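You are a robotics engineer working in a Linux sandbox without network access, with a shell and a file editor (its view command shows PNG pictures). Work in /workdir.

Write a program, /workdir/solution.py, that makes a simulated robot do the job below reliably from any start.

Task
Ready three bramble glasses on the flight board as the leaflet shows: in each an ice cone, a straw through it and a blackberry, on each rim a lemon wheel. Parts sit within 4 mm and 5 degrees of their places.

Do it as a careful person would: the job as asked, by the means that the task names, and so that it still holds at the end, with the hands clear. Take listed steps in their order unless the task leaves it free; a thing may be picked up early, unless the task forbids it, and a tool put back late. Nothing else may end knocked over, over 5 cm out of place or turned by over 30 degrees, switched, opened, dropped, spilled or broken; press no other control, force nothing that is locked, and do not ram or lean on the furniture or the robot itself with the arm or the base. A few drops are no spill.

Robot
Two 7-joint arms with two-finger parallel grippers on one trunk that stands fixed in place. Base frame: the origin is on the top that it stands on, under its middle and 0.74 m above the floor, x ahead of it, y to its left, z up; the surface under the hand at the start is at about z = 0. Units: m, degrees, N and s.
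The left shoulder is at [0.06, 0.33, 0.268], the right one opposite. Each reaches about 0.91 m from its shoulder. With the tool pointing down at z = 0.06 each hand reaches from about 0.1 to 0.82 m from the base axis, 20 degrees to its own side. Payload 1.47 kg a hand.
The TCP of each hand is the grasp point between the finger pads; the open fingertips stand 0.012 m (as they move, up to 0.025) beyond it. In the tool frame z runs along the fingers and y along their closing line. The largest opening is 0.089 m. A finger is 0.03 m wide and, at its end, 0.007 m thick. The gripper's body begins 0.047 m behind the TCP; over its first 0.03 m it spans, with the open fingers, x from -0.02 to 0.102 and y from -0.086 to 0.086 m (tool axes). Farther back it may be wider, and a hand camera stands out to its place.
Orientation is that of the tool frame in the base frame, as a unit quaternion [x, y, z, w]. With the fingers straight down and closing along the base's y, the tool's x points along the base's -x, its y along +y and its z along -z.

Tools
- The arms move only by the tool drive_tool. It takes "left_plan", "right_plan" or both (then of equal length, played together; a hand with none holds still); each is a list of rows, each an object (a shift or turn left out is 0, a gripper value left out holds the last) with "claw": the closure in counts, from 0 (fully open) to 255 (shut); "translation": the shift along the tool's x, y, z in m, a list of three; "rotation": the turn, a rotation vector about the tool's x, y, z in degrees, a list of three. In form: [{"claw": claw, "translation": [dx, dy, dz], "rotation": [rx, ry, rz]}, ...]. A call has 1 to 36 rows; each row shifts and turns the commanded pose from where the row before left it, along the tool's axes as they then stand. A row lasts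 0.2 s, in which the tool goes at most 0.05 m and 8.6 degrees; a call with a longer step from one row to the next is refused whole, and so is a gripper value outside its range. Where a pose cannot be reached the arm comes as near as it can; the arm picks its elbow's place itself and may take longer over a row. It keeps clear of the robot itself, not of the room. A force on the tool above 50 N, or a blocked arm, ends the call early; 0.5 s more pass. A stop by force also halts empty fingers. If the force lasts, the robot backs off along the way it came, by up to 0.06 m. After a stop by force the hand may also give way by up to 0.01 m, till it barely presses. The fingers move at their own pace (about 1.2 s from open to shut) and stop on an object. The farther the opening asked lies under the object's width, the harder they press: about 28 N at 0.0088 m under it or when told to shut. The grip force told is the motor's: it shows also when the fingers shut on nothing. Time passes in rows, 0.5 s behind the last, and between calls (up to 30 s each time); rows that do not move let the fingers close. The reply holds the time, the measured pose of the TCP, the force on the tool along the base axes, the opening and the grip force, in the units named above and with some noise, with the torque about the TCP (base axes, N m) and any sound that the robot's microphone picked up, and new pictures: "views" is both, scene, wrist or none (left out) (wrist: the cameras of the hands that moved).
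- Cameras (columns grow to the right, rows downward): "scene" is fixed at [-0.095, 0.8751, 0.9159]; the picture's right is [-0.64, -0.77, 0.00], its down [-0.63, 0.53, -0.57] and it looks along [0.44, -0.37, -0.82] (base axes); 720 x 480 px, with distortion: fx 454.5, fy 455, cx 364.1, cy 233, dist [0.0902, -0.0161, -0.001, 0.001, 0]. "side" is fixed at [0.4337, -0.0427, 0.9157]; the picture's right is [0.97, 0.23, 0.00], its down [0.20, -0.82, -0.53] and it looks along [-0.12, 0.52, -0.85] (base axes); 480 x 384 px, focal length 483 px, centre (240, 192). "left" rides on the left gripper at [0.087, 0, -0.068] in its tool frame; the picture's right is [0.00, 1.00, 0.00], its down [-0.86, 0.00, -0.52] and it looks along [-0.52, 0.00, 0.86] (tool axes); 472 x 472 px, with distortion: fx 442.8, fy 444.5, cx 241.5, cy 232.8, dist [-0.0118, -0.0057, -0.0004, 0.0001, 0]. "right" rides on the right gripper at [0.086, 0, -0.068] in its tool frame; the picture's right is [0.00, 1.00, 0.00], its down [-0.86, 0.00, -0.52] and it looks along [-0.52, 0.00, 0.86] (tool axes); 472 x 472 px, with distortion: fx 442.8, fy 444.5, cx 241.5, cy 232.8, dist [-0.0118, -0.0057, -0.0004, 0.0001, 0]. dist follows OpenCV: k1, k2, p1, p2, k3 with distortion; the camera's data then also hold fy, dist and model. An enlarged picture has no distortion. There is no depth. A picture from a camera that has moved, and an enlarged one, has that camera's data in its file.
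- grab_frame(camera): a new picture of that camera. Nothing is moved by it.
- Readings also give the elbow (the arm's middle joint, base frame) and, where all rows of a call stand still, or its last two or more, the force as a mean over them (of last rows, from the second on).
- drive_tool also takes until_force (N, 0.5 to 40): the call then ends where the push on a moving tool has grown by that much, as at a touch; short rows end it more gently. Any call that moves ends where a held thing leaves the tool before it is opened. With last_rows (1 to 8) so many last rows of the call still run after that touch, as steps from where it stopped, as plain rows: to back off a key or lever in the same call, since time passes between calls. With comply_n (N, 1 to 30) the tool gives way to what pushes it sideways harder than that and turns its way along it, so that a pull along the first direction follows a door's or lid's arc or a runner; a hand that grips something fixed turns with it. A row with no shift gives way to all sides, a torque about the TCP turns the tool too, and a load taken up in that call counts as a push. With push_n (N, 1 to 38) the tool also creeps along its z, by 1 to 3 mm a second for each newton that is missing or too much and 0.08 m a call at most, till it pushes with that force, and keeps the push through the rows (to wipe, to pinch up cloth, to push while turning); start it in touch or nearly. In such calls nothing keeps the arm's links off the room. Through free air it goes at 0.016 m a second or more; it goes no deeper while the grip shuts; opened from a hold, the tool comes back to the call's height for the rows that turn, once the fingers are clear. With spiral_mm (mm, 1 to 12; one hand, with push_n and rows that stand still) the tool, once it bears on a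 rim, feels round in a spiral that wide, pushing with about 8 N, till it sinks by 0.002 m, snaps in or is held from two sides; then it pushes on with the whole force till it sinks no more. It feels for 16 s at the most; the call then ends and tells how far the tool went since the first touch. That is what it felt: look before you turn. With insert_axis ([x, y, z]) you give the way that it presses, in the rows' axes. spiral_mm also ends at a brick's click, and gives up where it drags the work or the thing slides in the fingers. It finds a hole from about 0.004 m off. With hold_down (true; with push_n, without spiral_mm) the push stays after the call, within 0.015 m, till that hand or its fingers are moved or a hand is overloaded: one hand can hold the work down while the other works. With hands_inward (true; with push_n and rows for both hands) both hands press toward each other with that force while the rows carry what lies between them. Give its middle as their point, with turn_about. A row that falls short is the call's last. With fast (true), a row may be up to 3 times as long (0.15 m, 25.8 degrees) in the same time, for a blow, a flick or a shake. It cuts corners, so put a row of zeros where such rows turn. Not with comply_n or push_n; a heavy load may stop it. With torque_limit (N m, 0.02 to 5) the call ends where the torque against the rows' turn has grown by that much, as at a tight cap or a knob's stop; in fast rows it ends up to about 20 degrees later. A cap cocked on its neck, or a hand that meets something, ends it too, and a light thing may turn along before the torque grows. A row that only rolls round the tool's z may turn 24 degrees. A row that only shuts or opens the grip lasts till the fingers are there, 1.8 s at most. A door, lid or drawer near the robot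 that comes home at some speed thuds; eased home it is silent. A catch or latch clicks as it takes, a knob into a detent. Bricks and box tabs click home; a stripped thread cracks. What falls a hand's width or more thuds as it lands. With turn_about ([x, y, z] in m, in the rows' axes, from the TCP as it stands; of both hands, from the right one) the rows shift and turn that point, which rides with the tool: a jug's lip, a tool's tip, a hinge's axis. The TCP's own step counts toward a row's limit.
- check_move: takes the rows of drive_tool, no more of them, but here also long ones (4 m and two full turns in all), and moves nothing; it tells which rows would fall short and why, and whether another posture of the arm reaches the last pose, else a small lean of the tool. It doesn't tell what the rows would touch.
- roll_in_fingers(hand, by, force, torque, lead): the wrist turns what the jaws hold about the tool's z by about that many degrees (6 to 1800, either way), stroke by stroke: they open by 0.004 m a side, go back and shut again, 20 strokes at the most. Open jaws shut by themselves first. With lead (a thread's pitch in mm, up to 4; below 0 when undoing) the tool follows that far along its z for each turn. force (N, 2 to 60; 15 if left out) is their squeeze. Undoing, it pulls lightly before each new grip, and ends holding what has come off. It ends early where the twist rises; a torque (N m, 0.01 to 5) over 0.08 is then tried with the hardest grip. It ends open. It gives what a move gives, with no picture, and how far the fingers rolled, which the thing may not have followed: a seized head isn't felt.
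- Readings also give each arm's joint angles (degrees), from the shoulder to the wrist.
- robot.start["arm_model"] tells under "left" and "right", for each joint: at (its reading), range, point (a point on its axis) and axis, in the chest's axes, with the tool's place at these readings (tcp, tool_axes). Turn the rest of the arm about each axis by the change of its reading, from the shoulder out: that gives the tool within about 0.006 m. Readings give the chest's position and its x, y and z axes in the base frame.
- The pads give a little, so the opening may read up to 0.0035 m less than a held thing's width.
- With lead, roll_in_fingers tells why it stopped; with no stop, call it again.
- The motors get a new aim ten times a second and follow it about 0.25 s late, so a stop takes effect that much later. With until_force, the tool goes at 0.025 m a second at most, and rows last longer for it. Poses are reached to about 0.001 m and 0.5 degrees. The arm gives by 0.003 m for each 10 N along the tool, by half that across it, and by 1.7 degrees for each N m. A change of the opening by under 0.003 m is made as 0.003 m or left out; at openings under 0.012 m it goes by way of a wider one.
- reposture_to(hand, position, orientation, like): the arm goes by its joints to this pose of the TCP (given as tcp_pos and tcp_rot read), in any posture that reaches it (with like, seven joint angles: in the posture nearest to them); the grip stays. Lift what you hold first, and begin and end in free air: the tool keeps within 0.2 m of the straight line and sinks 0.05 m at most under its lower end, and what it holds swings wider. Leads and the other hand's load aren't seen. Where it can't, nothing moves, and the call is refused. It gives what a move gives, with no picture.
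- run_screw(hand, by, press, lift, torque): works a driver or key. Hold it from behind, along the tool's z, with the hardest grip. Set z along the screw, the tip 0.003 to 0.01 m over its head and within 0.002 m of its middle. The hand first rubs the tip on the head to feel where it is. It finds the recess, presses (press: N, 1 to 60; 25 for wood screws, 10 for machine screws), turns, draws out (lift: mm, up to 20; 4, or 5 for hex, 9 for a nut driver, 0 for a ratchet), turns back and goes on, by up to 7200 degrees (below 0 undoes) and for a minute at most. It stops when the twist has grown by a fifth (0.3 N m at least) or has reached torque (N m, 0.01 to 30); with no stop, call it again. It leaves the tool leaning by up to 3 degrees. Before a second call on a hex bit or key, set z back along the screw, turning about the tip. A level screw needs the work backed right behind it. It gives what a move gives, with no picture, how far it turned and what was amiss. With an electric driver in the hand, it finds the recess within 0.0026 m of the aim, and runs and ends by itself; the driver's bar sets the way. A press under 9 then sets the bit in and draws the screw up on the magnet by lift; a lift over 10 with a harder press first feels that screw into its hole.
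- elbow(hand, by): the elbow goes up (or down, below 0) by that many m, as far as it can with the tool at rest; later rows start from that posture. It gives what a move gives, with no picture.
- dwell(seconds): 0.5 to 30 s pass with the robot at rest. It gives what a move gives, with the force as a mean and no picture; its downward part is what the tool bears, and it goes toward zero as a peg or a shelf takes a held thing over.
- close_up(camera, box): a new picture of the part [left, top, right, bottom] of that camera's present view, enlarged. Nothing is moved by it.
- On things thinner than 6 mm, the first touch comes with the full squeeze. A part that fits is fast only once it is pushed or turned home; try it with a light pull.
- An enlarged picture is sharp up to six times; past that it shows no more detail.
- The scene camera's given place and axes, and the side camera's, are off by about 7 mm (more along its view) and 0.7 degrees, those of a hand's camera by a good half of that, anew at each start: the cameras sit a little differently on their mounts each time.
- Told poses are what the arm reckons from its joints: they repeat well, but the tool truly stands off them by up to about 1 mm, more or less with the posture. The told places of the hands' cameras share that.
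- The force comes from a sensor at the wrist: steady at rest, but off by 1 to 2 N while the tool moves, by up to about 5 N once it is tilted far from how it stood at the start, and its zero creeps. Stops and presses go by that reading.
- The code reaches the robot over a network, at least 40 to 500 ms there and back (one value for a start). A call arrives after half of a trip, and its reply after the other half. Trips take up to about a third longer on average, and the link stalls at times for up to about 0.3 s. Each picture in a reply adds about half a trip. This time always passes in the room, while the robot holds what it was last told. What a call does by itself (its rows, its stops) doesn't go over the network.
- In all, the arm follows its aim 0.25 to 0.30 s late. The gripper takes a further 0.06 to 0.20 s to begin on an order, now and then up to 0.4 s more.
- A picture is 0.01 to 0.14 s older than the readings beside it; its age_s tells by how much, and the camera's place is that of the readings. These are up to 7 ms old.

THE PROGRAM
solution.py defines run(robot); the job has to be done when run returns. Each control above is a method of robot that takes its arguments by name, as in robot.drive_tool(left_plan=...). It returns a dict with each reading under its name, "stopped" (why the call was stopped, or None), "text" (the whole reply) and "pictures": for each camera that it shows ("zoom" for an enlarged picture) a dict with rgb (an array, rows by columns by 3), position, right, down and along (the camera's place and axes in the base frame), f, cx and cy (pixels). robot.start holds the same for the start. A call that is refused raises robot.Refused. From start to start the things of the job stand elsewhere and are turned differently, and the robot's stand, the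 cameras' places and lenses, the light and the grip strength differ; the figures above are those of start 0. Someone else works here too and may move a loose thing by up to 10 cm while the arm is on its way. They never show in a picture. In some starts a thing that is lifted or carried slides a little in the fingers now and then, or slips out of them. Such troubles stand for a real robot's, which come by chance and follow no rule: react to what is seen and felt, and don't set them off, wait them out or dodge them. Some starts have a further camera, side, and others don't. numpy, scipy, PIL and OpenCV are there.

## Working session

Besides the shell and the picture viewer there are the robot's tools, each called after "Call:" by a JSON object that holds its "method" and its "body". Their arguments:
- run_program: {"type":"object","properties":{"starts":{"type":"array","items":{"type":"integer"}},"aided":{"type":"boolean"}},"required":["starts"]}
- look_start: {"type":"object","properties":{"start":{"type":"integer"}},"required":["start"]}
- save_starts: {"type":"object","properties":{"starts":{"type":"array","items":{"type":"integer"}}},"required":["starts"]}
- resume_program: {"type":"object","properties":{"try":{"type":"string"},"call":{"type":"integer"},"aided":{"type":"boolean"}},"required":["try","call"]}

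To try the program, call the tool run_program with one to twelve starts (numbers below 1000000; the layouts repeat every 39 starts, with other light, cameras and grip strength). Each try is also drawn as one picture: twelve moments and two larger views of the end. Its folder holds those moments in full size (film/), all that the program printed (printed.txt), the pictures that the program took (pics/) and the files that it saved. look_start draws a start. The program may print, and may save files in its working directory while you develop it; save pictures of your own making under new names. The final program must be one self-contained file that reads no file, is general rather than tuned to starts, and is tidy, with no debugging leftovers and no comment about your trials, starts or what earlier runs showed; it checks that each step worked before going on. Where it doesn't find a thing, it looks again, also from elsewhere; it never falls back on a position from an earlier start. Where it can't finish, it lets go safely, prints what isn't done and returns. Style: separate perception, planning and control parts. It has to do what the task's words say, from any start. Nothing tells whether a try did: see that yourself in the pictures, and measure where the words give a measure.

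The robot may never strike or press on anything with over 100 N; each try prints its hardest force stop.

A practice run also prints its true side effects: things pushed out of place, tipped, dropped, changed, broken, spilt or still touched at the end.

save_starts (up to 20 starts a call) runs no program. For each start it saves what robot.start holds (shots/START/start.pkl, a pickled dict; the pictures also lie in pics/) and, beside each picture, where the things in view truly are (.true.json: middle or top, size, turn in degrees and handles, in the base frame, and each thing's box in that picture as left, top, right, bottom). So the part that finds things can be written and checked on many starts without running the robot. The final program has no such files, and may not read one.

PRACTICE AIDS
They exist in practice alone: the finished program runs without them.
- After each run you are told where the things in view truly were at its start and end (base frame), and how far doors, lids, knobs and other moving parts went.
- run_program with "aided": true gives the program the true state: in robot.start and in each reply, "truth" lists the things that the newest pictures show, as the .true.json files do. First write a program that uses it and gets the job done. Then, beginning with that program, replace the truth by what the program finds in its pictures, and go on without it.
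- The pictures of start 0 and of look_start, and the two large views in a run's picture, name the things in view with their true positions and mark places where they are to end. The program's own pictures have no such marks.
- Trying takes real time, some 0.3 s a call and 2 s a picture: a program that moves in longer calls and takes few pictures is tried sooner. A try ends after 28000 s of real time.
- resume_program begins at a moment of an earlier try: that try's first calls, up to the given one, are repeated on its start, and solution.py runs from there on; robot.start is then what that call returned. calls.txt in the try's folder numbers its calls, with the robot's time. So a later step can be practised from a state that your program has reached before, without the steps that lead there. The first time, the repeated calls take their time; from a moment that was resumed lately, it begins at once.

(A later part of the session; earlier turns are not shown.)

```bash
cd /workdir && cat parts/30_planning.py
```

```text
# ======================================================================================
# Planning: the arm's kinematics, its clearance, postures and routes
# ======================================================================================

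SHOULDER = {"left": np.array([0.06, 0.33, 0.268]), "right": np.array([0.06, -0.33, 0.268])}
MIRROR = {"left": np.array([1.0, -1.0, 1.0]), "right": np.ones(3)}
JOINT_SIGN = {"left": np.array([-1.0, 1, -1, 1, -1, 1, -1]), "right": np.ones(7)}
JOINT_LOW = np.radians([-175, -116, -175, 30, -175, 6, -175])     # the wrist is never bent through straight
JOINT_HIGH = np.radians([175, 118, 175, 181, 175, 178, 175])
UPPER_ARM = np.array([0.0525, 0.0, 0.293])
FOREARM = np.array([-0.0775, 0.0, 0.3425])
WRIST_TO_TCP = np.array([-0.076, 0.0, 0.247])
CAMERA_IN_TOOL = np.array([0.087, 0.0, -0.068])
CAMERA_SLANT = np.radians(31.1)
FULL_OPENING = 0.0888
COLUMN_RADIUS, COLUMN_TOP = 0.066, 0.31
CARRY_TILT = np.radians(10)

# Balls that cover the right arm's links: link, centre in the link's frame, radius.
ARM_BALLS = np.array([
    [1, 0, .066, .04, .055], [1, 0, .062, .11, .055], [1, 0, 0, .16, .05],
    [2, 0, 0, .22, .052], [2, .0525, .01, .293, .056],
    [3, 0, -.072, 0, .05], [3, -.035, -.072, .045, .048], [3, -.07, -.066, .09, .048],
    [3, -.0775, 0, .1, .047], [3, -.0775, 0, .145, .045], [3, -.0775, 0, .19, .044],
    [4, 0, -.025, -.12, .037], [4, 0, -.055, -.08, .035], [4, 0, -.06, -.04, .035], [4, 0, -.06, 0, .038],
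    [5, 0, 0, 0, .042], [5, -.076, 0, -.02, .044], [5, -.076, 0, .025, .042], [5, -.076, 0, .07, .042]])
ARM_LINKS = ARM_BALLS[:, 0].astype(int)
MAST_BALLS = np.array([[0.05, 0, 0.06, 0.04], [0, 0, 0.04, 0.055], [-0.12, 0, 0.78, 0.12]]
                      + [[-0.2 * z + 0.01, 0, z, 0.04] for z in np.arange(0.1, 0.72, 0.05)])


def fingertip_reach(opening):
    """How far the fingertips stand beyond the TCP at this opening."""
    swing = (opening / 2 - 0.0095) / 0.055
    return 0.025 - 0.055 * (1 - np.sqrt(1 - swing ** 2))


def hand_balls(opening):
    """Balls (x, y, z, radius in the tool frame) that cover the hand at this opening."""
    half, tip, share = opening / 2, fingertip_reach(opening), opening / FULL_OPENING
    joint = np.array([0, half + 0.012, tip - 0.048])
    knuckle = np.array([0, 0.048 + 0.032 * share, -0.039 - 0.031 * share ** 1.3])
    finger = ([[x, half + 0.0035, tip - 0.005, 0.005] for x in (-0.011, 0, 0.011)]
              + [[x, half + 0.006, tip - d, 0.008] for x in (-0.008, 0.008) for d in (0.018, 0.032)]
              + [[*joint, 0.014], [*(joint + knuckle) / 2, 0.011], [*knuckle, 0.011]]
              + [[x, 0.042, -0.058, 0.012] for x in (-0.009, 0.017)]
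              + [[0.004, 0.026, -0.072, 0.026], [0, 0.02, -0.105, 0.034], [0, 0.012, -0.14, 0.038]])
    middle = [[0.004, 0, -0.071, 0.025], [-0.043, 0, -0.092, 0.021], [-0.043, 0, -0.11, 0.021],
              [0.091, 0, -0.083, 0.02], [0.05, 0, -0.115, 0.011], [0.068, 0, -0.104, 0.011]]
    return np.vstack([finger, np.array(finger) * [1, -1, 1, 1], middle])


def link_frames(side, q):
    """Origins (..., 7, 3) and axes (..., 7, 3, 3) of the links; the last is the tool."""
    q = np.asarray(q) * JOINT_SIGN[side]
    axes, r = [], np.eye(3)
    for k in range(7):
        r = r @ (rot_y(q[..., k]) if k % 2 else rot_z(q[..., k] + np.pi * (k == 6)))
        axes.append(r)
    shoulder = np.broadcast_to(SHOULDER[side], q.shape[:-1] + (3,))
    elbow = shoulder + axes[2] @ UPPER_ARM
    wrist = elbow + axes[3] @ FOREARM
    tcp = wrist + axes[5] @ WRIST_TO_TCP
    return np.stack([shoulder] * 3 + [elbow, wrist, wrist, tcp], -2), np.stack(axes, -3)


def postures(side, pos, rot):
    """Joint angles (n, 7) that put the tool at this pose, one set for each few degrees of wrist roll."""
    q7 = np.radians(np.arange(-168.0, 169.0, 4.0))
    r6 = rot @ rot_z(-q7 - np.pi)
    reach = pos - r6 @ WRIST_TO_TCP - SHOULDER[side]
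    a, b = np.linalg.norm(UPPER_ARM), np.linalg.norm(FOREARM)
    found = []
    with np.errstate(invalid="ignore"):
        q4 = (np.arccos(((reach ** 2).sum(1) - a * a - b * b) / (2 * a * b))
              + np.arctan2(UPPER_ARM[0], UPPER_ARM[2]) - np.arctan2(FOREARM[0], FOREARM[2]))
        d4 = rot_y(-q4) @ UPPER_ARM + FOREARM
        d6 = np.einsum("nji,nj->ni", r6, reach)
        spread = np.arccos(d4[:, 2] / np.hypot(d6[:, 0], d6[:, 2]))
        for q6 in -np.arctan2(d6[:, 0], d6[:, 2]) + np.array([spread, -spread]):
            d5 = np.einsum("nij,nj->ni", rot_y(q6), d6)
            q5 = np.arctan2(0, d4[:, 0]) - bearing(d5)
            r3 = r6 @ rot_y(-q6) @ rot_z(-q5) @ rot_y(-q4)
            for s in (1, -1):
                q1 = np.arctan2(s * r3[:, 1, 2], s * r3[:, 0, 2])
                q2 = s * np.arccos(np.clip(r3[:, 2, 2], -1, 1))
                q3 = np.arctan2(s * r3[:, 2, 1], -s * r3[:, 2, 0])
                found.append(np.stack([q1, q2, q3, q4, wrap(q5), wrap(q6), q7], 1))
    q = np.concatenate(found) * JOINT_SIGN[side]
    return q[joint_margin(q) > 0]


def joint_margin(q):
    return np.minimum(q - JOINT_LOW, JOINT_HIGH - q).min(-1)


def follow(side, q, pos, rot, steps):
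    """Postures (steps, n, 7) that the arm's own control takes along straight lines to the poses."""
    origins, axes = link_frames(side, q)
    start, turn = origins[:, 6], rotvec_of(rot @ axes[:, 6].swapaxes(1, 2))
    first, path = axes[:, 6], []
    for share in np.arange(1, steps + 1) / steps:
        for _ in range(2):
            origins, axes = link_frames(side, q)
            joint_axes = np.stack([axes[:, k, :, 2 - k % 2] for k in range(7)], 1) * JOINT_SIGN[side][:, None]
            jacobian = np.concatenate([np.cross(joint_axes, origins[:, 6:] - origins), joint_axes], 2)
            error = np.hstack([start + share * (pos - start) - origins[:, 6],
                               rotvec_of(matrix_of(share * turn) @ first @ axes[:, 6].swapaxes(1, 2))])
            normal = jacobian.swapaxes(1, 2) @ jacobian + 1e-6 * np.eye(6)
            q = q + (jacobian @ np.linalg.solve(normal, error[..., None]))[..., 0]
        path.append(q)


def arm_balls(side, q, hand):
    """Centres (n, k, 3) and radii (k) of the balls of the arm and of `hand` in postures q (n, 7)."""
    origins, axes = link_frames(side, q)
    links = origins[:, ARM_LINKS] + np.einsum("nkij,kj->nki", axes[:, ARM_LINKS], ARM_BALLS[:, 1:4] * MIRROR[side])
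    tool = origins[:, 6:] + hand[:, :3] @ axes[:, 6].swapaxes(1, 2)
    return np.concatenate([links, tool], 1), np.r_[ARM_BALLS[:, 4], hand[:, 3]]


def ball_gaps(centres, radii, others, other_radii):
    """The least gap (n) between two sets of balls."""
    square = ((centres ** 2).sum(-1)[..., None] + (others ** 2).sum(-1)[..., None, :]
              - 2 * centres @ others.swapaxes(-1, -2))
    return (np.sqrt(np.maximum(square, 0)) - radii[:, None] - other_radii).min((-1, -2))


def post_gaps(centres, radii, posts):
    """The least gap (n) between balls and upright cylinders (x, y, radius, top) that stand on the table."""
    out = np.hypot(centres[..., 0, None] - posts[:, 0], centres[..., 1, None] - posts[:, 1]) - posts[:, 2]
    over = centres[..., 2, None] - posts[:, 3]
    gap = np.hypot(np.maximum(out, 0), np.maximum(over, 0)) + np.minimum(np.maximum(out, over), 0)
    return (gap.min(-1) - radii).min(-1)


@dataclass
class Space:
    """What one arm has to keep clear of."""
    side: str
    room: "Room"
    posts: np.ndarray       # the job's things, as upright cylinders
    other_arm: np.ndarray   # balls

    def room_gap(self, centres, radii):
        gap = self.room.gap(centres, radii)
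        return np.minimum(gap, post_gaps(centres, radii, self.posts)) if len(self.posts) else gap

    def hand_gap(self, pos, rot, hand):
        """Clearance (n) of the hand alone at tool poses (n, 3), (n, 3, 3)."""
        centres = pos[:, None] + hand[:, :3] @ rot.swapaxes(1, 2)
        return np.minimum(self.room_gap(centres, hand[:, 3]), self.column_gap(centres, hand[:, 3]) - 0.014)

    def column_gap(self, centres, radii):
        return post_gaps(centres, radii, np.array([[*s[:2], COLUMN_RADIUS, COLUMN_TOP] for s in SHOULDER.values()]))

    def gap(self, q, hand, links_only=False):
        """Clearance (n) of the whole arm in postures (n, 7); `links_only` leaves out hand against room."""
        centres, radii = arm_balls(self.side, q, hand)
        link = np.r_[ARM_LINKS, np.full(len(hand), 6)]
        fixed = np.vstack([MAST_BALLS, self.other_arm])

        def pick(mask):
            return centres[:, mask], radii[mask]

        gaps = [self.room_gap(*pick(link < 6)) - 0.012,
                self.column_gap(*pick((link >= 3) & (link < 6))) + 0.004,
                self.column_gap(*pick(link == 6)) - 0.014,
                ball_gaps(*pick(link >= 2), fixed[:, :3], fixed[:, 3]) - 0.01,
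                ball_gaps(*pick((link == 4) | (link == 5)), *pick(link <= 2)) + 0.002,
                ball_gaps(*pick(link == 6), *pick(link <= 2)) - 0.037,
                ball_gaps(*pick(link == 6), *pick(link == 3)),
                joint_margin(q) * 0.15 - 0.006]
        if not links_only:
            gaps.append(self.room_gap(*pick(link == 6)))
        return np.min(gaps, 0)


@dataclass
class Stand:
    """A way to work at one place: the tool's axes and its places from above down to the work."""
    rot: np.ndarray
    path: list
    cost: float = 0.0
    posture: np.ndarray = None  # at the path's first place
    note: object = None


def tightness(gap):
    """The cost of a clearance."""
    return np.where(gap > 0, 4 * np.exp(-np.maximum(gap, 0) / 0.008), np.inf)


def awkwardness(side, q, now):
    """The cost of postures: far from the present one, or far from elbow up."""
    elbow = link_frames(side, q)[0][:, 3]
    return (0.12 * np.abs(q - now).max(1) + 0.04 * np.abs(q - now).sum(1) + 0.1 * q[:, 2] ** 2
            + 0.05 * q[:, 4] ** 2 + 3 * np.maximum(0.45 - elbow[:, 2], 0) + 0.4 * np.maximum(q[:, 6] ** 2 - 6, 0))


def best_stands(space, stands, hand, now, count=4):
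    """The stands that the arm can take, each with its best posture and cost, the cheapest first."""
    side, seeds, owner = space.side, [], []
    for k, stand in enumerate(stands):
        places = np.concatenate([np.linspace(a, b, 5) for a, b in zip(stand.path, stand.path[1:] or stand.path)])
        stand.cost += float(tightness(space.hand_gap(places, np.array([stand.rot]), hand).min()))
        q = postures(side, stand.path[-1], stand.rot) if np.isfinite(stand.cost) else []
        if len(q):
            seeds.append(q)
            owner += [k] * len(q)
    if not seeds:
        return []
    q, owner = np.concatenate(seeds), np.array(owner)
    base = np.array([s.cost for s in stands])
    order = np.argsort(base[owner] + awkwardness(side, q, now))
    kept, costs = [], []
    for chunk in np.array_split(order, len(order) // 400 + 1):
        gap = space.gap(q[chunk], hand, links_only=True)
        kept += list(chunk[gap > 0])
        costs += list((base[owner[chunk]] + awkwardness(side, q[chunk], now) + tightness(gap))[gap > 0])
        if np.sum(np.array(costs) < base[owner[chunk[-1]]] + awkwardness(side, q[chunk[-1:]], now)[0] + 0.3) > 120:
            break
    if not kept:
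        return []
    kept = np.array(kept)[np.argsort(costs)[:160]]
    q, owner = q[kept], owner[kept]
    gap = space.gap(q, hand, links_only=True)
    rot = np.array([stands[k].rot for k in owner])
    for i in range(len(stands[0].path) - 2, -1, -1):
        place = np.array([stands[k].path[i] for k in owner])
        path = follow(side, q, place, rot, 6)
        for through in path[1::2]:
            gap = np.minimum(gap, space.gap(through, hand, links_only=True))
        jump = np.abs(np.diff(np.concatenate([q[None], path]), axis=0)).max((0, 2))
        q = path[-1]
        gap[(jump > 0.35) | (np.linalg.norm(link_frames(side, q)[0][:, 6] - place, axis=1) > 0.001)] = -1
    cost = base[owner] + awkwardness(side, q, now) + tightness(gap)
    chosen = {}
    for i in np.argsort(cost):
        if np.isfinite(cost[i]) and owner[i] not in chosen and len(chosen) < count:
            stand = stands[owner[i]]
            chosen[owner[i]] = Stand(stand.rot, stand.path, float(cost[i]), q[i], stand.note)
    return list(chosen.values())


def tilts(side, q, upright):
    """How far from the vertical the tool-frame direction `upright` points in postures q (n, 7)."""
    return np.arccos(np.clip((link_frames(side, q)[1][:, 6] @ upright)[:, 2], -1, 1))


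def levelled(side, q, upright):
    """The postures near q (n, 7) that have the TCP at the same place and `upright` vertical."""
    origins, axes = link_frames(side, q)
    turn = np.cross(axes[:, 6] @ upright, UP) / np.sinc(tilts(side, q, upright) / np.pi)[:, None]
    return follow(side, q, origins[:, 6], matrix_of(turn) @ axes[:, 6], 5)[-1]


def plan_route(space, start, goal, hand, upright=None):
    """Postures to pass through from start to goal (the last one), straight in the joints; None if none is found.

    With `upright`, that direction of the tool frame keeps near the vertical all the way."""
    ends = np.array([start, goal])
    end_gaps = space.gap(ends, hand)
    most_tilt = None if upright is None else CARRY_TILT + tilts(space.side, ends, upright).max()

    def way(a, b):
        if upright is None or tilts(space.side, np.linspace(a, b, 12), upright).max() < most_tilt / 2:
            return [b]
        between = np.linspace(a, b, int(np.abs(b - a).max() / 0.7) + 3)[1:-1]
        return list(levelled(space.side, between, upright)) + [b]

    def clear(a, b, margin):
        stops = [a] + way(a, b)
        q = np.concatenate([np.linspace(c, d, int(np.abs(d - c).max() / 0.04) + 2) for c, d in zip(stops, stops[1:])])
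        if upright is not None and tilts(space.side, q, upright).max() > most_tilt:
            return False
        to_ends = np.abs(q[:, None] - ends).max(2)
        need = np.minimum(margin, (end_gaps - 0.003 + 0.02 * to_ends).min(1))
        coarse = slice(None, None, 5)
        return (space.gap(q[coarse], hand) > need[coarse]).all() and (space.gap(q, hand) > need).all()

    def shortened(route, margin):
        out, i = [], 0
        while i < len(route) - 1:
            j = next(j for j in range(len(route) - 1, i, -1) if j == i + 1 or clear(route[i], route[j], margin))
            out += way(route[i], route[j])
            i = j
        return out

    rng = np.random.default_rng(0)
    origins, axes = link_frames(space.side, ends)
    raised = [follow(space.side, ends, origins[:, 6] + rise * UP, axes[:, 6], 6)[-1] for rise in (0.06, 0.14)]
    for margin in (0.025, 0.012):
        for via in [[]] + [[r[0]] for r in raised] + [[r[1]] for r in raised] + [list(r) for r in raised]:
            route = [start] + via + [goal]
            if all(clear(a, b, margin) for a, b in zip(route, route[1:])):
                return shortened(route, margin)
        trees = [[(start, None)], [(goal, None)]]
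        for attempt in range(300):
            spread = 0.25 + attempt / 250
            samples = start + rng.uniform(-0.1, 1.1, (24, 1)) * (goal - start) + rng.normal(0, spread, (24, 7))
            samples = samples[link_frames(space.side, samples)[1][:, 6, 2, 2] < -0.6]
            if upright is not None and len(samples):
                samples = levelled(space.side, samples, upright)
            if len(samples):
                samples = samples[space.gap(samples, hand) > margin + 0.005]
            if not len(samples):
                continue
            joined = []
            for tree in trees:
                near = np.argsort([np.linalg.norm(node - samples[0]) for node, _ in tree])[:2]
                parent = next((i for i in near if clear(tree[i][0], samples[0], margin)), None)
                if parent is not None:
                    tree.append((samples[0], parent))
                    joined.append(tree)
            if len(joined) == 2:
                halves = []
                for tree in trees:
                    half, i = [], len(tree) - 1
                    while i is not None:
                        half.append(tree[i][0])
                        i = tree[i][1]
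                    halves.append(half)
                return shortened(halves[0][::-1] + halves[1][1:], margin)
    return None


def hops(side, start, goal):
    """A straight joint move cut into pieces over which the tool keeps near a straight line."""
    for count in range(1, 9):
        q = np.linspace(start, goal, 8 * count + 1)
        tcp = link_frames(side, q)[0][:, 6]
        pieces = [tcp[8 * k:8 * k + 9] for k in range(count)]
        if all(np.linalg.norm(p - np.linspace(p[0], p[-1], 9), axis=1).max() < 0.09
               and p[:, 2].min() > min(p[0, 2], p[-1, 2]) - 0.025 for p in pieces):
            break
    return list(q[8::8])
```

```bash
cd /workdir && cat parts/35_handling.py parts/40_control.py
```

```text
@dataclass(frozen=True)
class Grip:
    """How the fingers take a kind of part."""
    height: float       # of the point that the pads cover, in the part's frame
    bite: float         # how far the fingertips reach past that point
    wide: float         # the opening on the way in
    asks: tuple         # the openings to ask for, one after the other, till the squeeze is enough
    squeeze: float      # in N
    holds: tuple        # the least and the greatest opening at which the fingers rest on the part
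    loose: float        # the opening that lets go
    rises: tuple        # over the pick, from where the hand looks at the part: first and last
    descents: tuple     # over the place, likewise
    leans: tuple        # in degrees, the preferred one first


GRIPS = {
    GLASS: Grip(0.032, 0.012, FULL_OPENING, (0.07,), 10, (0.075, 0.084), FULL_OPENING, (0.11, 0.04), (0.11, 0.015),
                (0, -15, 15, -30, 30, -42)),
    CONE: Grip(0.040, 0.013, 0.05, (0.0,), 10, (0.022, 0.036), 0.036, (0.11, 0.035), (0.1, 0.012),
               (0, -15, 15, -30, 30)),
    STRAW: Grip(0.065, 0.015, 0.026, (0.0052, 0.0045, 0.0045, 0.0045), 2, (0.005, 0.0075), 0.016, (0.085, 0.04),
                (0.135, 0.108), (0, -15, 15, -30, 30, -45)),
    WHEEL: Grip(0.0055, 0.0, 0.024, (0.007,) + (0.0063,) * 6, 1.2, (0.0064, 0.009), 0.014, (0.09, 0.028), (0.06, 0.028),
                (0, -15, 15, -30, 30, 45, -45)),
    BERRY: Grip(0.0, 0.004, 0.032, tuple(np.arange(0.0222, 0.016, -0.0007)), 1.3, (0.016, 0.025), 0.028, (0.09, 0.028),
                (0.06, 0.012), (0, -15, 15, -30, 30, 45, -45)),
}


def grasp_of(kind, turn, lean):
    """The tool's pose in the part's frame."""
    grip, rot = GRIPS[kind], tool_axes(turn, lean)
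    return Pose(grip.height * UP + rot[:, 2] * (grip.bite - fingertip_reach(np.mean(grip.holds))), rot)


def grasp_turns(part):
    """The bearings of the camera, in the part's frame, from which the part can be taken."""
    if part.kind is WHEEL:
        return np.array([0, np.pi])
    if part.kind is BERRY:
        return np.array([0.5, -0.5]) * np.pi
    return np.radians(np.arange(0.0, 360, 15))


def final_poses(kind, centre, board_yaw):
    """The poses that the leaflet allows for a part in the glass whose axis is at `centre`."""
    direction = board_yaw + kind.bearing
    pos = at_height(centre, kind.final_height) + kind.offset * heading(direction)
    if kind is WHEEL:
        return [standing(pos, direction + turn) for turn in (0, np.pi)]
    if kind is BERRY:
        return [standing(pos, direction + turn) for turn in (np.pi / 2, -np.pi / 2)]
    return [standing(pos, direction + turn) for turn in np.radians(np.arange(0.0, 360, 15))]


def release_pose(kind, final):
    """Where a part is let go: the fingers do not fit between cone and glass, so a berry drops the last bit."""
    return final.shifted((RIM_HEIGHT + 0.0055 - kind.final_height) * UP) if kind is BERRY else final


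def pick_stands(part, lean):
    stands = []
    for turn in grasp_turns(part):
        grasp = grasp_of(part.kind, turn, lean)
        tool = part.pose @ grasp
        stands.append(Stand(tool.rot, [tool.pos + GRIPS[part.kind].rises[0] * UP, tool.pos], note=grasp))
    return stands


def place_stands(kind, finals, grasp):
    stands = []
    for final in finals:
        tool = release_pose(kind, final) @ grasp
        stands.append(Stand(tool.rot, [tool.pos + GRIPS[kind].descents[0] * UP, tool.pos], note=final))
    return stands


def plan_pick(part, finals, pick_space, place_space, now):
    """Stands to take the part from, such that it can be put in its place afterwards; the best first."""
    grip, options = GRIPS[part.kind], []
    for rank, lean in enumerate(np.radians(grip.leans)):
        penalty = 0.5 * abs(lean) + 0.02 * rank
        if options and options[0].cost < penalty + 1.2:
            break
        picks = best_stands(pick_space, pick_stands(part, lean), hand_balls(grip.wide), now)
        if not picks:
            continue
        places = best_stands(place_space, place_stands(part.kind, finals, picks[0].note), hand_balls(grip.loose),
                             picks[0].posture, count=1)
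        options += [replace(pick, cost=pick.cost + place.cost + penalty) for pick in picks for place in places]
        options.sort(key=lambda stand: stand.cost)
    return options


def look_stands(point, distances, slants, turns):
    """Stands from which the camera looks at the point, standing off the vertical by `slants` toward `turns`."""
    stands = []
    for rank, distance in enumerate(distances):
        for slant in slants:
            for turn in turns:
                rot = tool_axes(turn, slant - CAMERA_SLANT)
                along = rot @ [-np.sin(CAMERA_SLANT), 0, np.cos(CAMERA_SLANT)]
                place = point - distance * along - rot @ CAMERA_IN_TOOL
                stands.append(Stand(rot, [place], cost=0.5 * rank + 2 * abs(slant - slants[0])))
    return stands


# ======================================================================================
# Control: one arm with its gripper and camera
# ======================================================================================

class Setback(Exception):
    """A step did not go as planned."""


class Refusal(Setback):
    """The robot has refused a call; nothing has moved."""


class Dropped(Setback):
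    """The held part has left the fingers."""


class Missing(Setback):
    """A part is not where it was believed to be."""


class Rig:
    """The robot and its newest readings."""

    def __init__(self, robot):
        self.robot, self.reply = robot, robot.start

    def call(self, control, **arguments):
        try:
            reply = getattr(self.robot, control)(**arguments)
        except self.robot.Refused as refusal:
            raise Refusal(f"{control} was refused: {refusal}") from None
        self.reply = {**self.reply, **reply}
        if "left the tool" in (reply.get("stopped") or ""):
            raise Dropped("the part has slipped out of the fingers")
        return reply


class Hand:
    MAX_ROWS, ROW_TIME = 36, 0.2

    def __init__(self, rig, side):
        self.rig, self.side = rig, side
        self.camera = Camera()

    def reading(self, name):
        return np.array(self.rig.reply[f"{self.side}_{name}"], float)

    @property
    def pos(self):
        return self.reading("tcp_pos")

    @property
    def rot(self):
        return Rotation.from_quat(self.reading("tcp_rot")).as_matrix()

    @property
    def pose(self):
        return Pose(self.pos, self.rot)

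    @property
    def posture(self):
        return np.radians(self.reading("joint angles"))

    @property
    def opening(self):
        return float(self.reading("opening"))

    @property
    def squeeze(self):
        return float(self.reading("finger_force"))

    def drive(self, rows, **options):
        """Plays the rows; returns why they were stopped, or None."""
        for first in range(0, len(rows), self.MAX_ROWS):
            plan = {f"{self.side}_plan": rows[first:first + self.MAX_ROWS]}
            stopped = self.rig.call("drive_tool", **plan, **options)["stopped"]
            if stopped:
                return stopped
        return None

    def rows_through(self, poses, speed):
        """Rows along straight lines through the poses, easing in and out of each."""
        rows, pos, rot = [], self.pos, self.rot
        for goal, goal_rot in poses:
            shift, turn = goal - pos, rotvec_of(rot.T @ goal_rot)
            count = int(np.ceil(max(np.linalg.norm(shift) / (speed * self.ROW_TIME), np.linalg.norm(turn) / 0.13, 1)))
            shares = np.r_[0.5, np.ones(count - 1), 0.5] if count > 1 else np.ones(1)
            for share in shares / shares.sum():
                rows.append({"translation": (share * shift @ rot).tolist(),
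                             "rotation": np.degrees(share * turn).tolist()})
                rot = rot @ matrix_of(share * turn)
            pos = goal
        return rows

    def move_through(self, poses, speed=0.15):
        stopped = self.drive(self.rows_through(poses, speed))
        if stopped:
            raise Setback(f"the {self.side} hand was stopped: {stopped}")

    def move(self, pos, rot=None, speed=0.15):
        self.move_through([(pos, self.rot if rot is None else rot)], speed)

    def settle_at(self, pos, rot, speed=0.1):
        """Moves, and trims what is left of the error."""
        for _ in range(3):
            self.move(pos, rot, speed)
            if np.linalg.norm(self.pos - pos) < 0.0003 and np.linalg.norm(rotvec_of(self.rot.T @ rot)) < 0.002:
                return
        if np.linalg.norm(self.pos - pos) > 0.002:
            raise Setback(f"the {self.side} hand does not reach its aim")

    def feel_toward(self, pos, force, speed=0.02):
        """Moves till the push on the tool has grown by `force`; tells whether it has."""
        return bool(self.drive(self.rows_through([(pos, self.rot)], speed), until_force=force))

    def set_opening(self, opening):
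        claw = int(round(255 * (1 - np.clip(opening / FULL_OPENING, 0, 1))))
        self.drive([{"claw": claw}])

    def close_on(self, asks, enough):
        """Asks for one opening after the other till the squeeze is enough, so that soft parts are not dented."""
        for count, ask in enumerate(asks):
            if count:
                self.set_opening(max(ask + 0.006, 0.013))   # small changes of the opening are not carried out
            self.set_opening(ask)
            if self.squeeze >= enough:
                return

    def reposture(self, posture):
        origins, axes = link_frames(self.side, posture)
        reply = self.rig.call("reposture_to", hand=self.side, position=origins[6].tolist(),
                              orientation=Rotation.from_matrix(axes[6]).as_quat().tolist(),
                              like=np.degrees(posture).tolist())
        if reply["stopped"]:
            raise Setback(f"the {self.side} arm was stopped: {reply['stopped']}")

    def can_reach(self, poses):
        rows = self.rows_through(poses, 0.2)[:self.MAX_ROWS]
        return "fall short" not in self.rig.call("check_move", **{f"{self.side}_plan": rows})["text"]

    def view(self):
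        picture = self.rig.call("grab_frame", camera=self.side)["pictures"][self.side]
        return View(self.camera, picture, self.pose, self.opening)


class Arm:
    """Takes a hand from stand to stand, clear of everything that the scene knows of."""

    def __init__(self, hand, other, scene):
        self.hand, self.other, self.scene = hand, other, scene

    def space(self, without=()):
        centres, radii = arm_balls(self.other.side, self.other.posture[None], hand_balls(self.other.opening))
        return Space(self.hand.side, self.scene.room, self.scene.posts(without), np.c_[centres[0], radii])

    def travel(self, stands, load=None):
        """Goes to the first of the stands that there is a way to, and returns it. `load` is the held Part."""
        hand, balls, upright = self.hand, hand_balls(self.hand.opening), None
        if load:
            balls = np.vstack([balls, Part(load.kind, hand.pose.inverse() @ load.pose).balls()])
            upright = hand.rot.T @ UP
        for stand in stands:
            route = plan_route(self.space([load]), hand.posture, stand.posture, balls, upright)
            if route is None:
                continue
            try:
                for goal in route:
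                    for posture in hops(hand.side, hand.posture, goal):
                        self.hop(posture)
            except Refusal:
                continue
            if len(stand.path) < 2 or hand.can_reach([(place, stand.rot) for place in stand.path]):
                return stand
        raise Setback("the arm finds no way there")

    def hop(self, posture):
        """A short move by the joints; close to its own body the robot takes it only as rows."""
        hand = self.hand
        try:
            hand.reposture(posture)
        except Refusal:
            origins, axes = link_frames(hand.side, np.linspace(hand.posture, posture, 4)[1:])
            poses = list(zip(origins[:, 6], axes[:, 6]))
            if not hand.can_reach(poses):
                raise
            hand.move_through(poses)

    def look_at(self, point, distances, slants=(0.0, 0.25, 0.5), unlike=None):
        """A view of the point; with `unlike`, from another side than that view's."""
        turns = np.radians(np.arange(0.0, 360, 30))
        if unlike:
            turns = turns[np.cos(turns - bearing(unlike.tool.rot[:, 0])) < 0.3]
        stands = look_stands(np.asarray(point, float), distances, slants, turns)
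        self.travel(best_stands(self.space(), stands, hand_balls(self.hand.opening), self.hand.posture))
        return self.hand.view()
```

```bash
cd /workdir && cat parts/50_job.py dev/debug.py dev/build.py
```

```text
# ======================================================================================
# The job: getting to know the table
# ======================================================================================

PARKED = np.radians([-75, -20, 0, 110, 0, 90, 0.0])     # the right arm, out of the left one's way
TABLE = ((-0.05, -0.55), (0.68, 1.08))                  # corners of the stretch that is searched
LEAST_BOARD_SCORE = 0.6


class Scout:
    """Looks round with the hand camera and keeps the scene up to date."""

    def __init__(self, arm):
        self.arm, self.hand, self.scene, self.room = arm, arm.hand, arm.scene, arm.scene.room

    def survey(self):
        views = self.find_wall()
        views += self.sweep()
        learn_wood(self.hand.camera, views)
        self.room.measure(views)
        self.scene.set_board(self.find_board(views))
        glasses = [Part(GLASS, standing(place))
                   for score, place in search(GLASS, views, Grid(*TABLE), GLASS.stock_height, 0.005)[:3] if score > 0.3]
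        calibrate(self.hand.camera, views + self.look_round_board(), [self.scene.board] + glasses)
        guesses = {kind: find_standing(kind, views, Grid(*TABLE), self.room, [kind.stock_height]) for kind in KINDS}
        for kind in KINDS:
            self.take_stock(kind, [part.pos for part in guesses[kind]])
        self.room.clutter_y = min([part.pos[1] for part in self.scene.stock]
                                  + [station.seat[1] for station in self.scene.stations]) - 0.06

    def find_wall(self):
        """Looks to the left, farther and farther, till the table is seen to end."""
        centres, radii = arm_balls(self.hand.side, self.hand.posture[None], hand_balls(self.hand.opening))
        self.room.wall_y = max(self.room.wall_y, (centres[0, :, 1] + radii).max() + 0.015)
        views = []
        for _ in range(4):
            before = self.room.wall_y
            views.append(self.arm.look_at((0.3, min(before + 0.12, 0.9), 0), (0.55, 0.6), (0.55, 0.7)))
            learn_wood(self.hand.camera, views)
            self.room.measure(views)
            if self.room.wall_y < before + 0.03:
                break
        return views

    def spots(self, pitch):
        """Places all over the stretch of table where the job's things may be, in the order of a sweep."""
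        xs = np.linspace(0.18, 0.42, round(0.24 / pitch) + 1)
        ys = self.room.wall_y - 0.16 - np.arange(0, 0.73, pitch)
        return [np.array([x, y, 0.0]) for row, y in enumerate(ys) for x in xs[::(-1) ** row]]

    def sweep(self, distance=0.48):
        views = []
        for spot in self.spots(0.24):
            with suppress(Setback):
                views.append(self.arm.look_at(spot, (distance, distance + 0.06)))
        return views

    def find_board(self, views):
        for distance in (0.42, 0.54, None):
            score, pose = search_board(views, Grid(*TABLE, 0.004))
            if score > LEAST_BOARD_SCORE:
                return Part(BOARD, pose)
            if distance:
                views = self.sweep(distance)
        raise Missing("the flight board was not found")

    def look_round_board(self):
        """Views of the board from several sides and heights."""
        middle = (self.scene.board.pos + self.scene.stations[-1].seat) / 2
        outward, views = bearing(middle - SHOULDER[self.hand.side]), []
        for turn, height, lean in ((-110, 0.22, 0), (0, 0.22, 0), (110, 0.22, 0), (45, 0.14, -20), (-45, 0.3, -20)):
            stands = [Stand(tool_axes(outward + np.radians(turn + off), np.radians(lean)), [middle + (height + up) * UP],
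                            cost=abs(off) / 30 + 10 * up) for off in (0, -20, 20, -40, 40) for up in (0, 0.05, 0.1)]
            with suppress(Setback):
                self.arm.travel(best_stands(self.arm.space(), stands, hand_balls(self.hand.opening), self.hand.posture))
                views.append(self.hand.view())
        return views

    def look_twice(self, spot, distance):
        """Views of the spot from two sides, or as many as the arm can get."""
        views = []
        with suppress(Setback):
            distances = distance * np.array([1, 1.2, 1.45])
            views.append(self.arm.look_at(spot, distances, (0.3, 0.15, 0.5)))
            views.append(self.arm.look_at(spot, distances, (0.3, 0.15, 0.5), unlike=views[0]))
        return views

    def take_stock(self, kind, guesses):
        """Finds the parts of this kind that are not on the board, looking at the guessed places first."""
        scene, found, visited = self.scene, [], []
        wanted = len(scene.stations) - len(scene.placed(kind))
        for spot in guesses + self.spots(0.18):
            if len(found) >= wanted:
                break
            if any(level_distance(spot, other) < APART[kind] for other in visited + [part.pos for part in found]):
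                continue
            visited.append(spot)
            views = self.look_twice(at_height(spot, kind.stock_height), 0.33)
            grid = Grid(spot[:2] - 0.2, spot[:2] + 0.2)
            for part in find_standing(kind, views, grid, self.room, [kind.stock_height]) if views else []:
                new = all(level_distance(part.pos, other.pos) > APART[kind] for other in found + scene.placed(kind))
                if new and fit_standing(part, views, 0.001).confirms(kind):
                    found.append(part)
        scene.stock = [part for part in scene.stock if part.kind is not kind] + found[:wanted]


# ======================================================================================
# The job: taking a part and putting it in its place
# ======================================================================================

class Job:
    ATTEMPTS = 5

    def __init__(self, robot):
        rig, self.scene = Rig(robot), Scene()
        self.hand, spare = Hand(rig, "left"), Hand(rig, "right")
        self.arm, self.spare_arm = Arm(self.hand, spare, self.scene), Arm(spare, self.hand, self.scene)
        self.scout = Scout(self.arm)
        self.direction = 0.0    # the leaflet's long axis, from the board's; the board looks the same from both ends
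        self.held = None        # the pose of the held part in the tool frame

    def run(self):
        self.spare_arm.travel([Stand(None, [], posture=PARKED)])
        self.scout.survey()
        self.direction = min((0.0, np.pi), key=self.effort)
        for kind in KINDS:
            for station in self.scene.stations:
                if station.base(kind):
                    self.install(kind, station)
        self.hand.set_opening(FULL_OPENING)
        for station in self.scene.stations:
            self.arm.look_at(station.seat + 0.1 * UP, (0.24, 0.3))
        self.arm.look_at(self.scene.board.pos + 0.1 * UP, (0.42, 0.48))

    def effort(self, direction):
        """How hard the garnish would be to place with the leaflet's long axis in this direction."""
        total, yaw = 0.0, self.scene.board.pose.yaw + direction
        stock = self.arm.space(self.scene.stocked(GLASS) + self.scene.stocked(CONE) + self.scene.stocked(STRAW))
        for kind in (WHEEL, BERRY):
            for station in self.scene.stations:
                part = self.nearest(kind, station)
                if part is None:
                    continue
                built = [Part(k, final_poses(k, s.seat, yaw)[0]).posts() for s in self.scene.stations
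                         for k in KINDS[:KINDS.index(kind)] if (k, s) != (GLASS, station)]
                others = [p.posts() for p in self.scene.stocked(WHEEL) + self.scene.stocked(BERRY) if p is not part]
                space = replace(stock, posts=np.vstack(built + others))
                options = plan_pick(part, final_poses(kind, station.seat, yaw), space, space, self.hand.posture)
                total += options[0].cost if options else 30
        return total

    def nearest(self, kind, station):
        return min(self.scene.stocked(kind), key=lambda part: level_distance(part.pos, station.seat), default=None)

    def finals(self, kind, station):
        return final_poses(kind, station.axis(kind), self.scene.board.pose.yaw + self.direction)

    def place_space(self, part, station):
        """The space for work at the station: the fingers may come close to what receives the part."""
        return self.arm.space([part, station.parts.get(GLASS), station.base(part.kind)])

    def install(self, kind, station):
        for _ in range(self.ATTEMPTS):
            part = self.nearest(kind, station)
            if part is None:
                return
            origin = part.pose
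            try:
                pick = self.take(part, station)
                self.put(part, station)
                return
            except (Dropped, Missing):
                self.held = None
                self.hand.set_opening(GRIPS[kind].wide)
                self.hand.move(self.hand.pos + 0.03 * UP)
                self.scout.take_stock(kind, [origin.pos, self.hand.pos] + [p.pos for p in self.scene.stocked(kind)])
            except Setback:
                if self.held:
                    self.put_back(part, origin)
                else:
                    self.hand.set_opening(GRIPS[kind].wide)
                    self.hand.move(self.hand.pos + 0.03 * UP)

    def take(self, part, station):
        hand, kind, grip = self.hand, part.kind, GRIPS[part.kind]
        hand.set_opening(grip.wide)
        stands = plan_pick(part, self.finals(kind, station), self.arm.space([part]), self.place_space(part, station),
                           hand.posture)
        grasp = self.arm.travel(stands).note
        for rise, spread in zip(grip.rises, (0.003, 0.0015)):
            self.hover(part.pose @ grasp, rise)
            fit = fit_standing(part, [hand.view()], spread)
            if not fit.confirms(kind):
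                raise Missing(f"a {kind.name} is not where it was")
            part.pose = fit.pose
        tool = part.pose @ grasp
        self.hover(tool, grip.rises[-1])
        if hand.feel_toward(tool.pos, 3) and hand.pos[2] > tool.pos[2] + 0.004:
            raise Missing(f"the fingers have met something over a {kind.name}")
        hand.close_on(grip.asks, grip.squeeze)
        if not grip.holds[0] < hand.opening < grip.holds[1] or hand.squeeze < grip.squeeze / 2:
            raise Missing(f"the fingers have not closed on a {kind.name}")
        fit = fit_gripped(part, hand.view())
        self.held = hand.pose.inverse() @ (fit.pose if fit.confirms(kind) else part.pose)
        hand.move(hand.pos + grip.rises[0] * UP, speed=0.1)
        self.sight_held(part, hand.view())

    def hover(self, tool, height):
        self.hand.settle_at(tool.pos + height * UP, tool.rot)

    def sight_held(self, part, view):
        """Measures how the part sits in the fingers now."""
        part.pose = view.tool @ self.held
        fit = fit_held(part, view)
        if fit.confirms(part.kind):
            part.pose = fit.pose
            self.held = view.tool.inverse() @ fit.pose

    def sight_base(self, part, station, view):
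        """Measures where the part that receives the held one stands; tells whether it was seen there."""
        base = station.base(part.kind)
        fit = fit_standing(base, [view.without(part.pose.apply(SOLIDS[part.kind]))], 0.0015)
        if fit.confirms(base.kind):
            base.pose = fit.pose
        return fit.confirms(base.kind)

    def put(self, part, station):
        hand, kind, grip = self.hand, part.kind, GRIPS[part.kind]
        stands = place_stands(kind, self.finals(kind, station), self.held.inverse())
        stands = best_stands(self.place_space(part, station), stands, hand_balls(grip.loose), hand.posture)
        chosen = self.arm.travel(stands, part).note

        def goal():
            final = min(self.finals(kind, station), key=lambda pose: np.linalg.norm(pose.rot - chosen.rot))
            return release_pose(kind, final) @ self.held.inverse()

        view = hand.view()
        self.sight_held(part, view)
        self.sight_base(part, station, view)
        self.hover(goal(), grip.descents[-1])
        self.sight_held(part, hand.view())
        self.hover(goal(), grip.descents[-1])
        touched = hand.feel_toward(goal().pos - (0 if kind is BERRY else 0.006) * UP, 3, 0.015)
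        if touched and hand.pos[2] > goal().pos[2] + 0.006:
            hand.move(at_height(hand.pos, goal().pos[2] + grip.descents[0]), speed=0.1)
            raise Setback(f"a {kind.name} does not go into its place")
        hand.set_opening(grip.loose)
        self.held = None
        part.pose = min(self.finals(kind, station), key=lambda pose: np.linalg.norm(pose.rot - chosen.rot))
        self.scene.stock.remove(part)
        station.parts[kind] = part
        hand.move(hand.pos + min(grip.descents[0], 0.07) * UP, speed=0.1)
        fit = fit_standing(part, [hand.view()], 0.002)
        if fit.confirms(kind) and kind is not BERRY:
            part.pose = fit.pose

    def put_back(self, part, origin):
        hand, grip = self.hand, GRIPS[part.kind]
        part.pose = hand.pose @ self.held
        tool = origin @ self.held.inverse()
        stands = [Stand(tool.rot, [tool.pos + grip.rises[0] * UP, tool.pos])]
        self.arm.travel(best_stands(self.arm.space([part]), stands, hand_balls(grip.wide), hand.posture), part)
        self.sight_held(part, hand.view())
        tool = origin @ self.held.inverse()
        self.hover(tool, grip.rises[0])
        hand.feel_toward(tool.pos - 0.003 * UP, 3)
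        hand.set_opening(grip.wide)
        self.held, part.pose = None, origin
        hand.move(hand.pos + grip.rises[0] * UP)


def run(robot):
    Job(robot).run()

import pickle, sys, time, traceback
np.set_printoptions(precision=1,suppress=True,linewidth=200)
LOG=open('log.txt','w'); REC=[]; G={'n':0,'truth':[],'clock':0}
NAMES={'serving glass':GLASS,'ice cone':CONE,'purple straw':STRAW,'lemon wheel':WHEEL,'garnish blackberry':BERRY,'flight board':BOARD}
def say(*a): print('%4d'%G['n'],*a,file=LOG,flush=True)
def mm(v): return np.round(np.asarray(v,float)*1000,1)
def caller(k=2):
    f=sys._getframe(k); out=[]
    while f and len(out)<3:
        if f.f_code.co_name not in ('wrapped','<lambda>','<listcomp>','<genexpr>','traced'): out.append(f.f_code.co_name)
        f=f.f_back
    return out
_call=Rig.call
def call(self,control,**a):
    try: r=_call(self,control,**a)
    except Refusal as e: say('   refusal',control,str(e)[:90],caller()); raise
    except Dropped: G['n']+=1; say('   DROPPED',control,self.reply['stopped'][:40],mm(self.reply['left_tcp_pos'])); raise
    G['n']+=1; G['clock']=r.get('clock',G['clock'])
    if 'truth' in r and control=='grab_frame': G['truth']=r['truth']
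    heard=[l for l in r['text'].split('\n') if 'heard' in l]
    if heard or (r['stopped'] and 'asked' not in r['stopped']): say('   !!',control,r['stopped'],heard,mm(self.reply['left_tcp_pos']))
    if control=='check_move' and 'fall short' in r['text']: say('   short:',r['text'][:160].replace('\n',' '))
    return r
Rig.call=call
_view=Hand.view
def view(self):
    v=_view(self); v.truth=G['truth']; v.index=len(REC)
    REC.append(dict(n=G['n'],tag='/'.join(caller()),truth=v.truth,tool=(v.tool.pos,v.tool.rot),opening=v.opening,cam={k:x for k,x in self.rig.reply['pictures'][self.side].items() if k!='rgb'},q=self.posture,mount=self.camera.mount,wood=self.camera.wood,fits=[]))
    return v
Hand.view=view
def err(kind,pose,truth):
    c=[t for t in truth if NAMES.get(t['name']) is kind]
    if not c: return ''
    t=min(c,key=lambda t:np.linalg.norm(t['centre']-pose.pos))
    return 'ERR %s tilt %d'%(mm(pose.pos-t['centre']),t['tilt'])+(' yaw %.0f'%np.degrees(wrap(pose.yaw-np.radians(t['yaw']),np.pi)) if kind in(WHEEL,BERRY,BOARD) else '')
def trace_fit(name):
    f=globals()[name]
    def traced(part,views,*a,**k):
        fit=f(part,views,*a,**k); who=caller()[0]; V=views if isinstance(views,list) else [views]
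        if who not in ('calibrate','find_standing','find_lying') and V:
            REC[V[-1].index]['fits'].append((name,part.kind.name,(part.pose.pos,part.pose.rot),(fit.pose.pos,fit.pose.rot),fit.quality))
            say('  v%d %s %s %s q %.2f sh %.2f%s moved %s tilt %.1f'%(V[-1].index,who,name[4:],part.kind.name,fit.quality,fit.shown,'' if fit.confirms(part.kind) else ' UNCONFIRMED',mm(fit.pose.pos-part.pos),np.degrees(fit.pose.tilt)),err(part.kind,fit.pose,V[-1].truth))
        return fit
    globals()[name]=traced
for name in [n for n in list(globals()) if n.startswith('fit_') and n!='fit_outline']: trace_fit(name)
def trace(cls,name,after=None,before=None):
    if not hasattr(cls,name): return
    f=getattr(cls,name)
    def wrapped(self,*a,**k):
        if before: say(*before(self,*a,**k))
        try: r=f(self,*a,**k)
        except Setback as e: say('  SETBACK in',name,type(e).__name__,e); raise
        if after: say(*after(self,r,*a,**k))
        return r
    setattr(cls,name,wrapped)
trace(Job,'install',before=lambda s,k,st:('==',k.name,st.index,'t=%d'%G['clock']))
for name in ('take','put','put_back'): trace(Job,name)
trace(Job,'effort',after=lambda s,r,d:('effort %.1f %.1f'%(d,r),))
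trace(Scout,'take_stock',after=lambda s,r,k,*a,**kw:('stock',k.name,[mm(p.pos).round().tolist() for p in s.scene.stocked(k)]))
trace(Scout,'survey',after=lambda s,r:('room %.2f %.2f %.2f'%(s.room.wall_y,s.room.back_x,s.room.clutter_y),'mount',mm(s.hand.camera.mount)))
trace(Hand,'close_on',after=lambda s,r,*a:('  closed %.1f mm %.1f N lean %.0f'%(s.opening*1000,s.squeeze,np.degrees(np.arcsin(-s.rot[2,0]))),))
trace(Hand,'feel_toward',after=lambda s,r,p,*a,**k:('  feel',r,mm(s.pos-p),s.reading('wrist_force'),'lean %.0f'%np.degrees(np.arcsin(-s.rot[2,0]))))
trace(Arm,'travel',after=lambda s,r,*a,**k:('  travel cost %.1f'%r.cost,caller(3)[0]) if r.cost>3 else ('',))
_say=say
def say(*a):
    if a!=('',): _say(*a)
_init=Job.__init__
def init(self,robot): _init(self,robot); G['job']=self
Job.__init__=init
_run=run
def run(robot):
    try: _run(robot)
    except Exception: say(traceback.format_exc()); print(traceback.format_exc()[-600:])
    finally:
        j=G['job']; pickle.dump(REC,open('rec.pkl','wb')); say('end t=%d cpu %d'%(G['clock'],time.process_time()))
        if j.scene.board: pickle.dump(dict(board=(j.scene.board.pos,j.scene.board.pose.yaw),direction=j.direction),open('end.pkl','wb'))
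        T={}
        for r in REC[-4:]:
            for t in r['truth']: T[t['name'],tuple(t['centre'])]=t
        b=[t for t in T.values() if t['name']=='flight board']
        if b:
            b=b[0]; yaw=np.radians(b['yaw']); yaw+=np.pi*(np.cos(yaw-j.scene.board.pose.yaw-j.direction)<0)
            for kind in KINDS:
                out=[]
                for i in (-1,0,1):
                    f=final_poses(kind,b['centre']+i*SEAT_PITCH*heading(yaw),yaw)[0]; c=[t for t in T.values() if NAMES.get(t['name']) is kind]
                    t=min(c,key=lambda t:np.linalg.norm(t['centre']-f.pos),default=None)
                    out.append('none' if t is None else '%s %d'%(mm(t['centre']-f.pos).round().astype(int),t['tilt'])+('/%.0f'%np.degrees(wrap(np.radians(t['yaw'])-f.yaw,np.pi)) if kind in(WHEEL,BERRY) else ''))
                say('FINAL',kind.name.ljust(12),*out)
import glob,sys
src=''.join(open(f).read() for f in sorted(glob.glob('/workdir/parts/*.py')))
open('/workdir/dev/sol.py','w').write(src)
extra=''.join('\n'+open(f).read() for f in sys.argv[1:])
open('/workdir/solution.py','w').write(src.rstrip('\n')+'\n'+extra)
```

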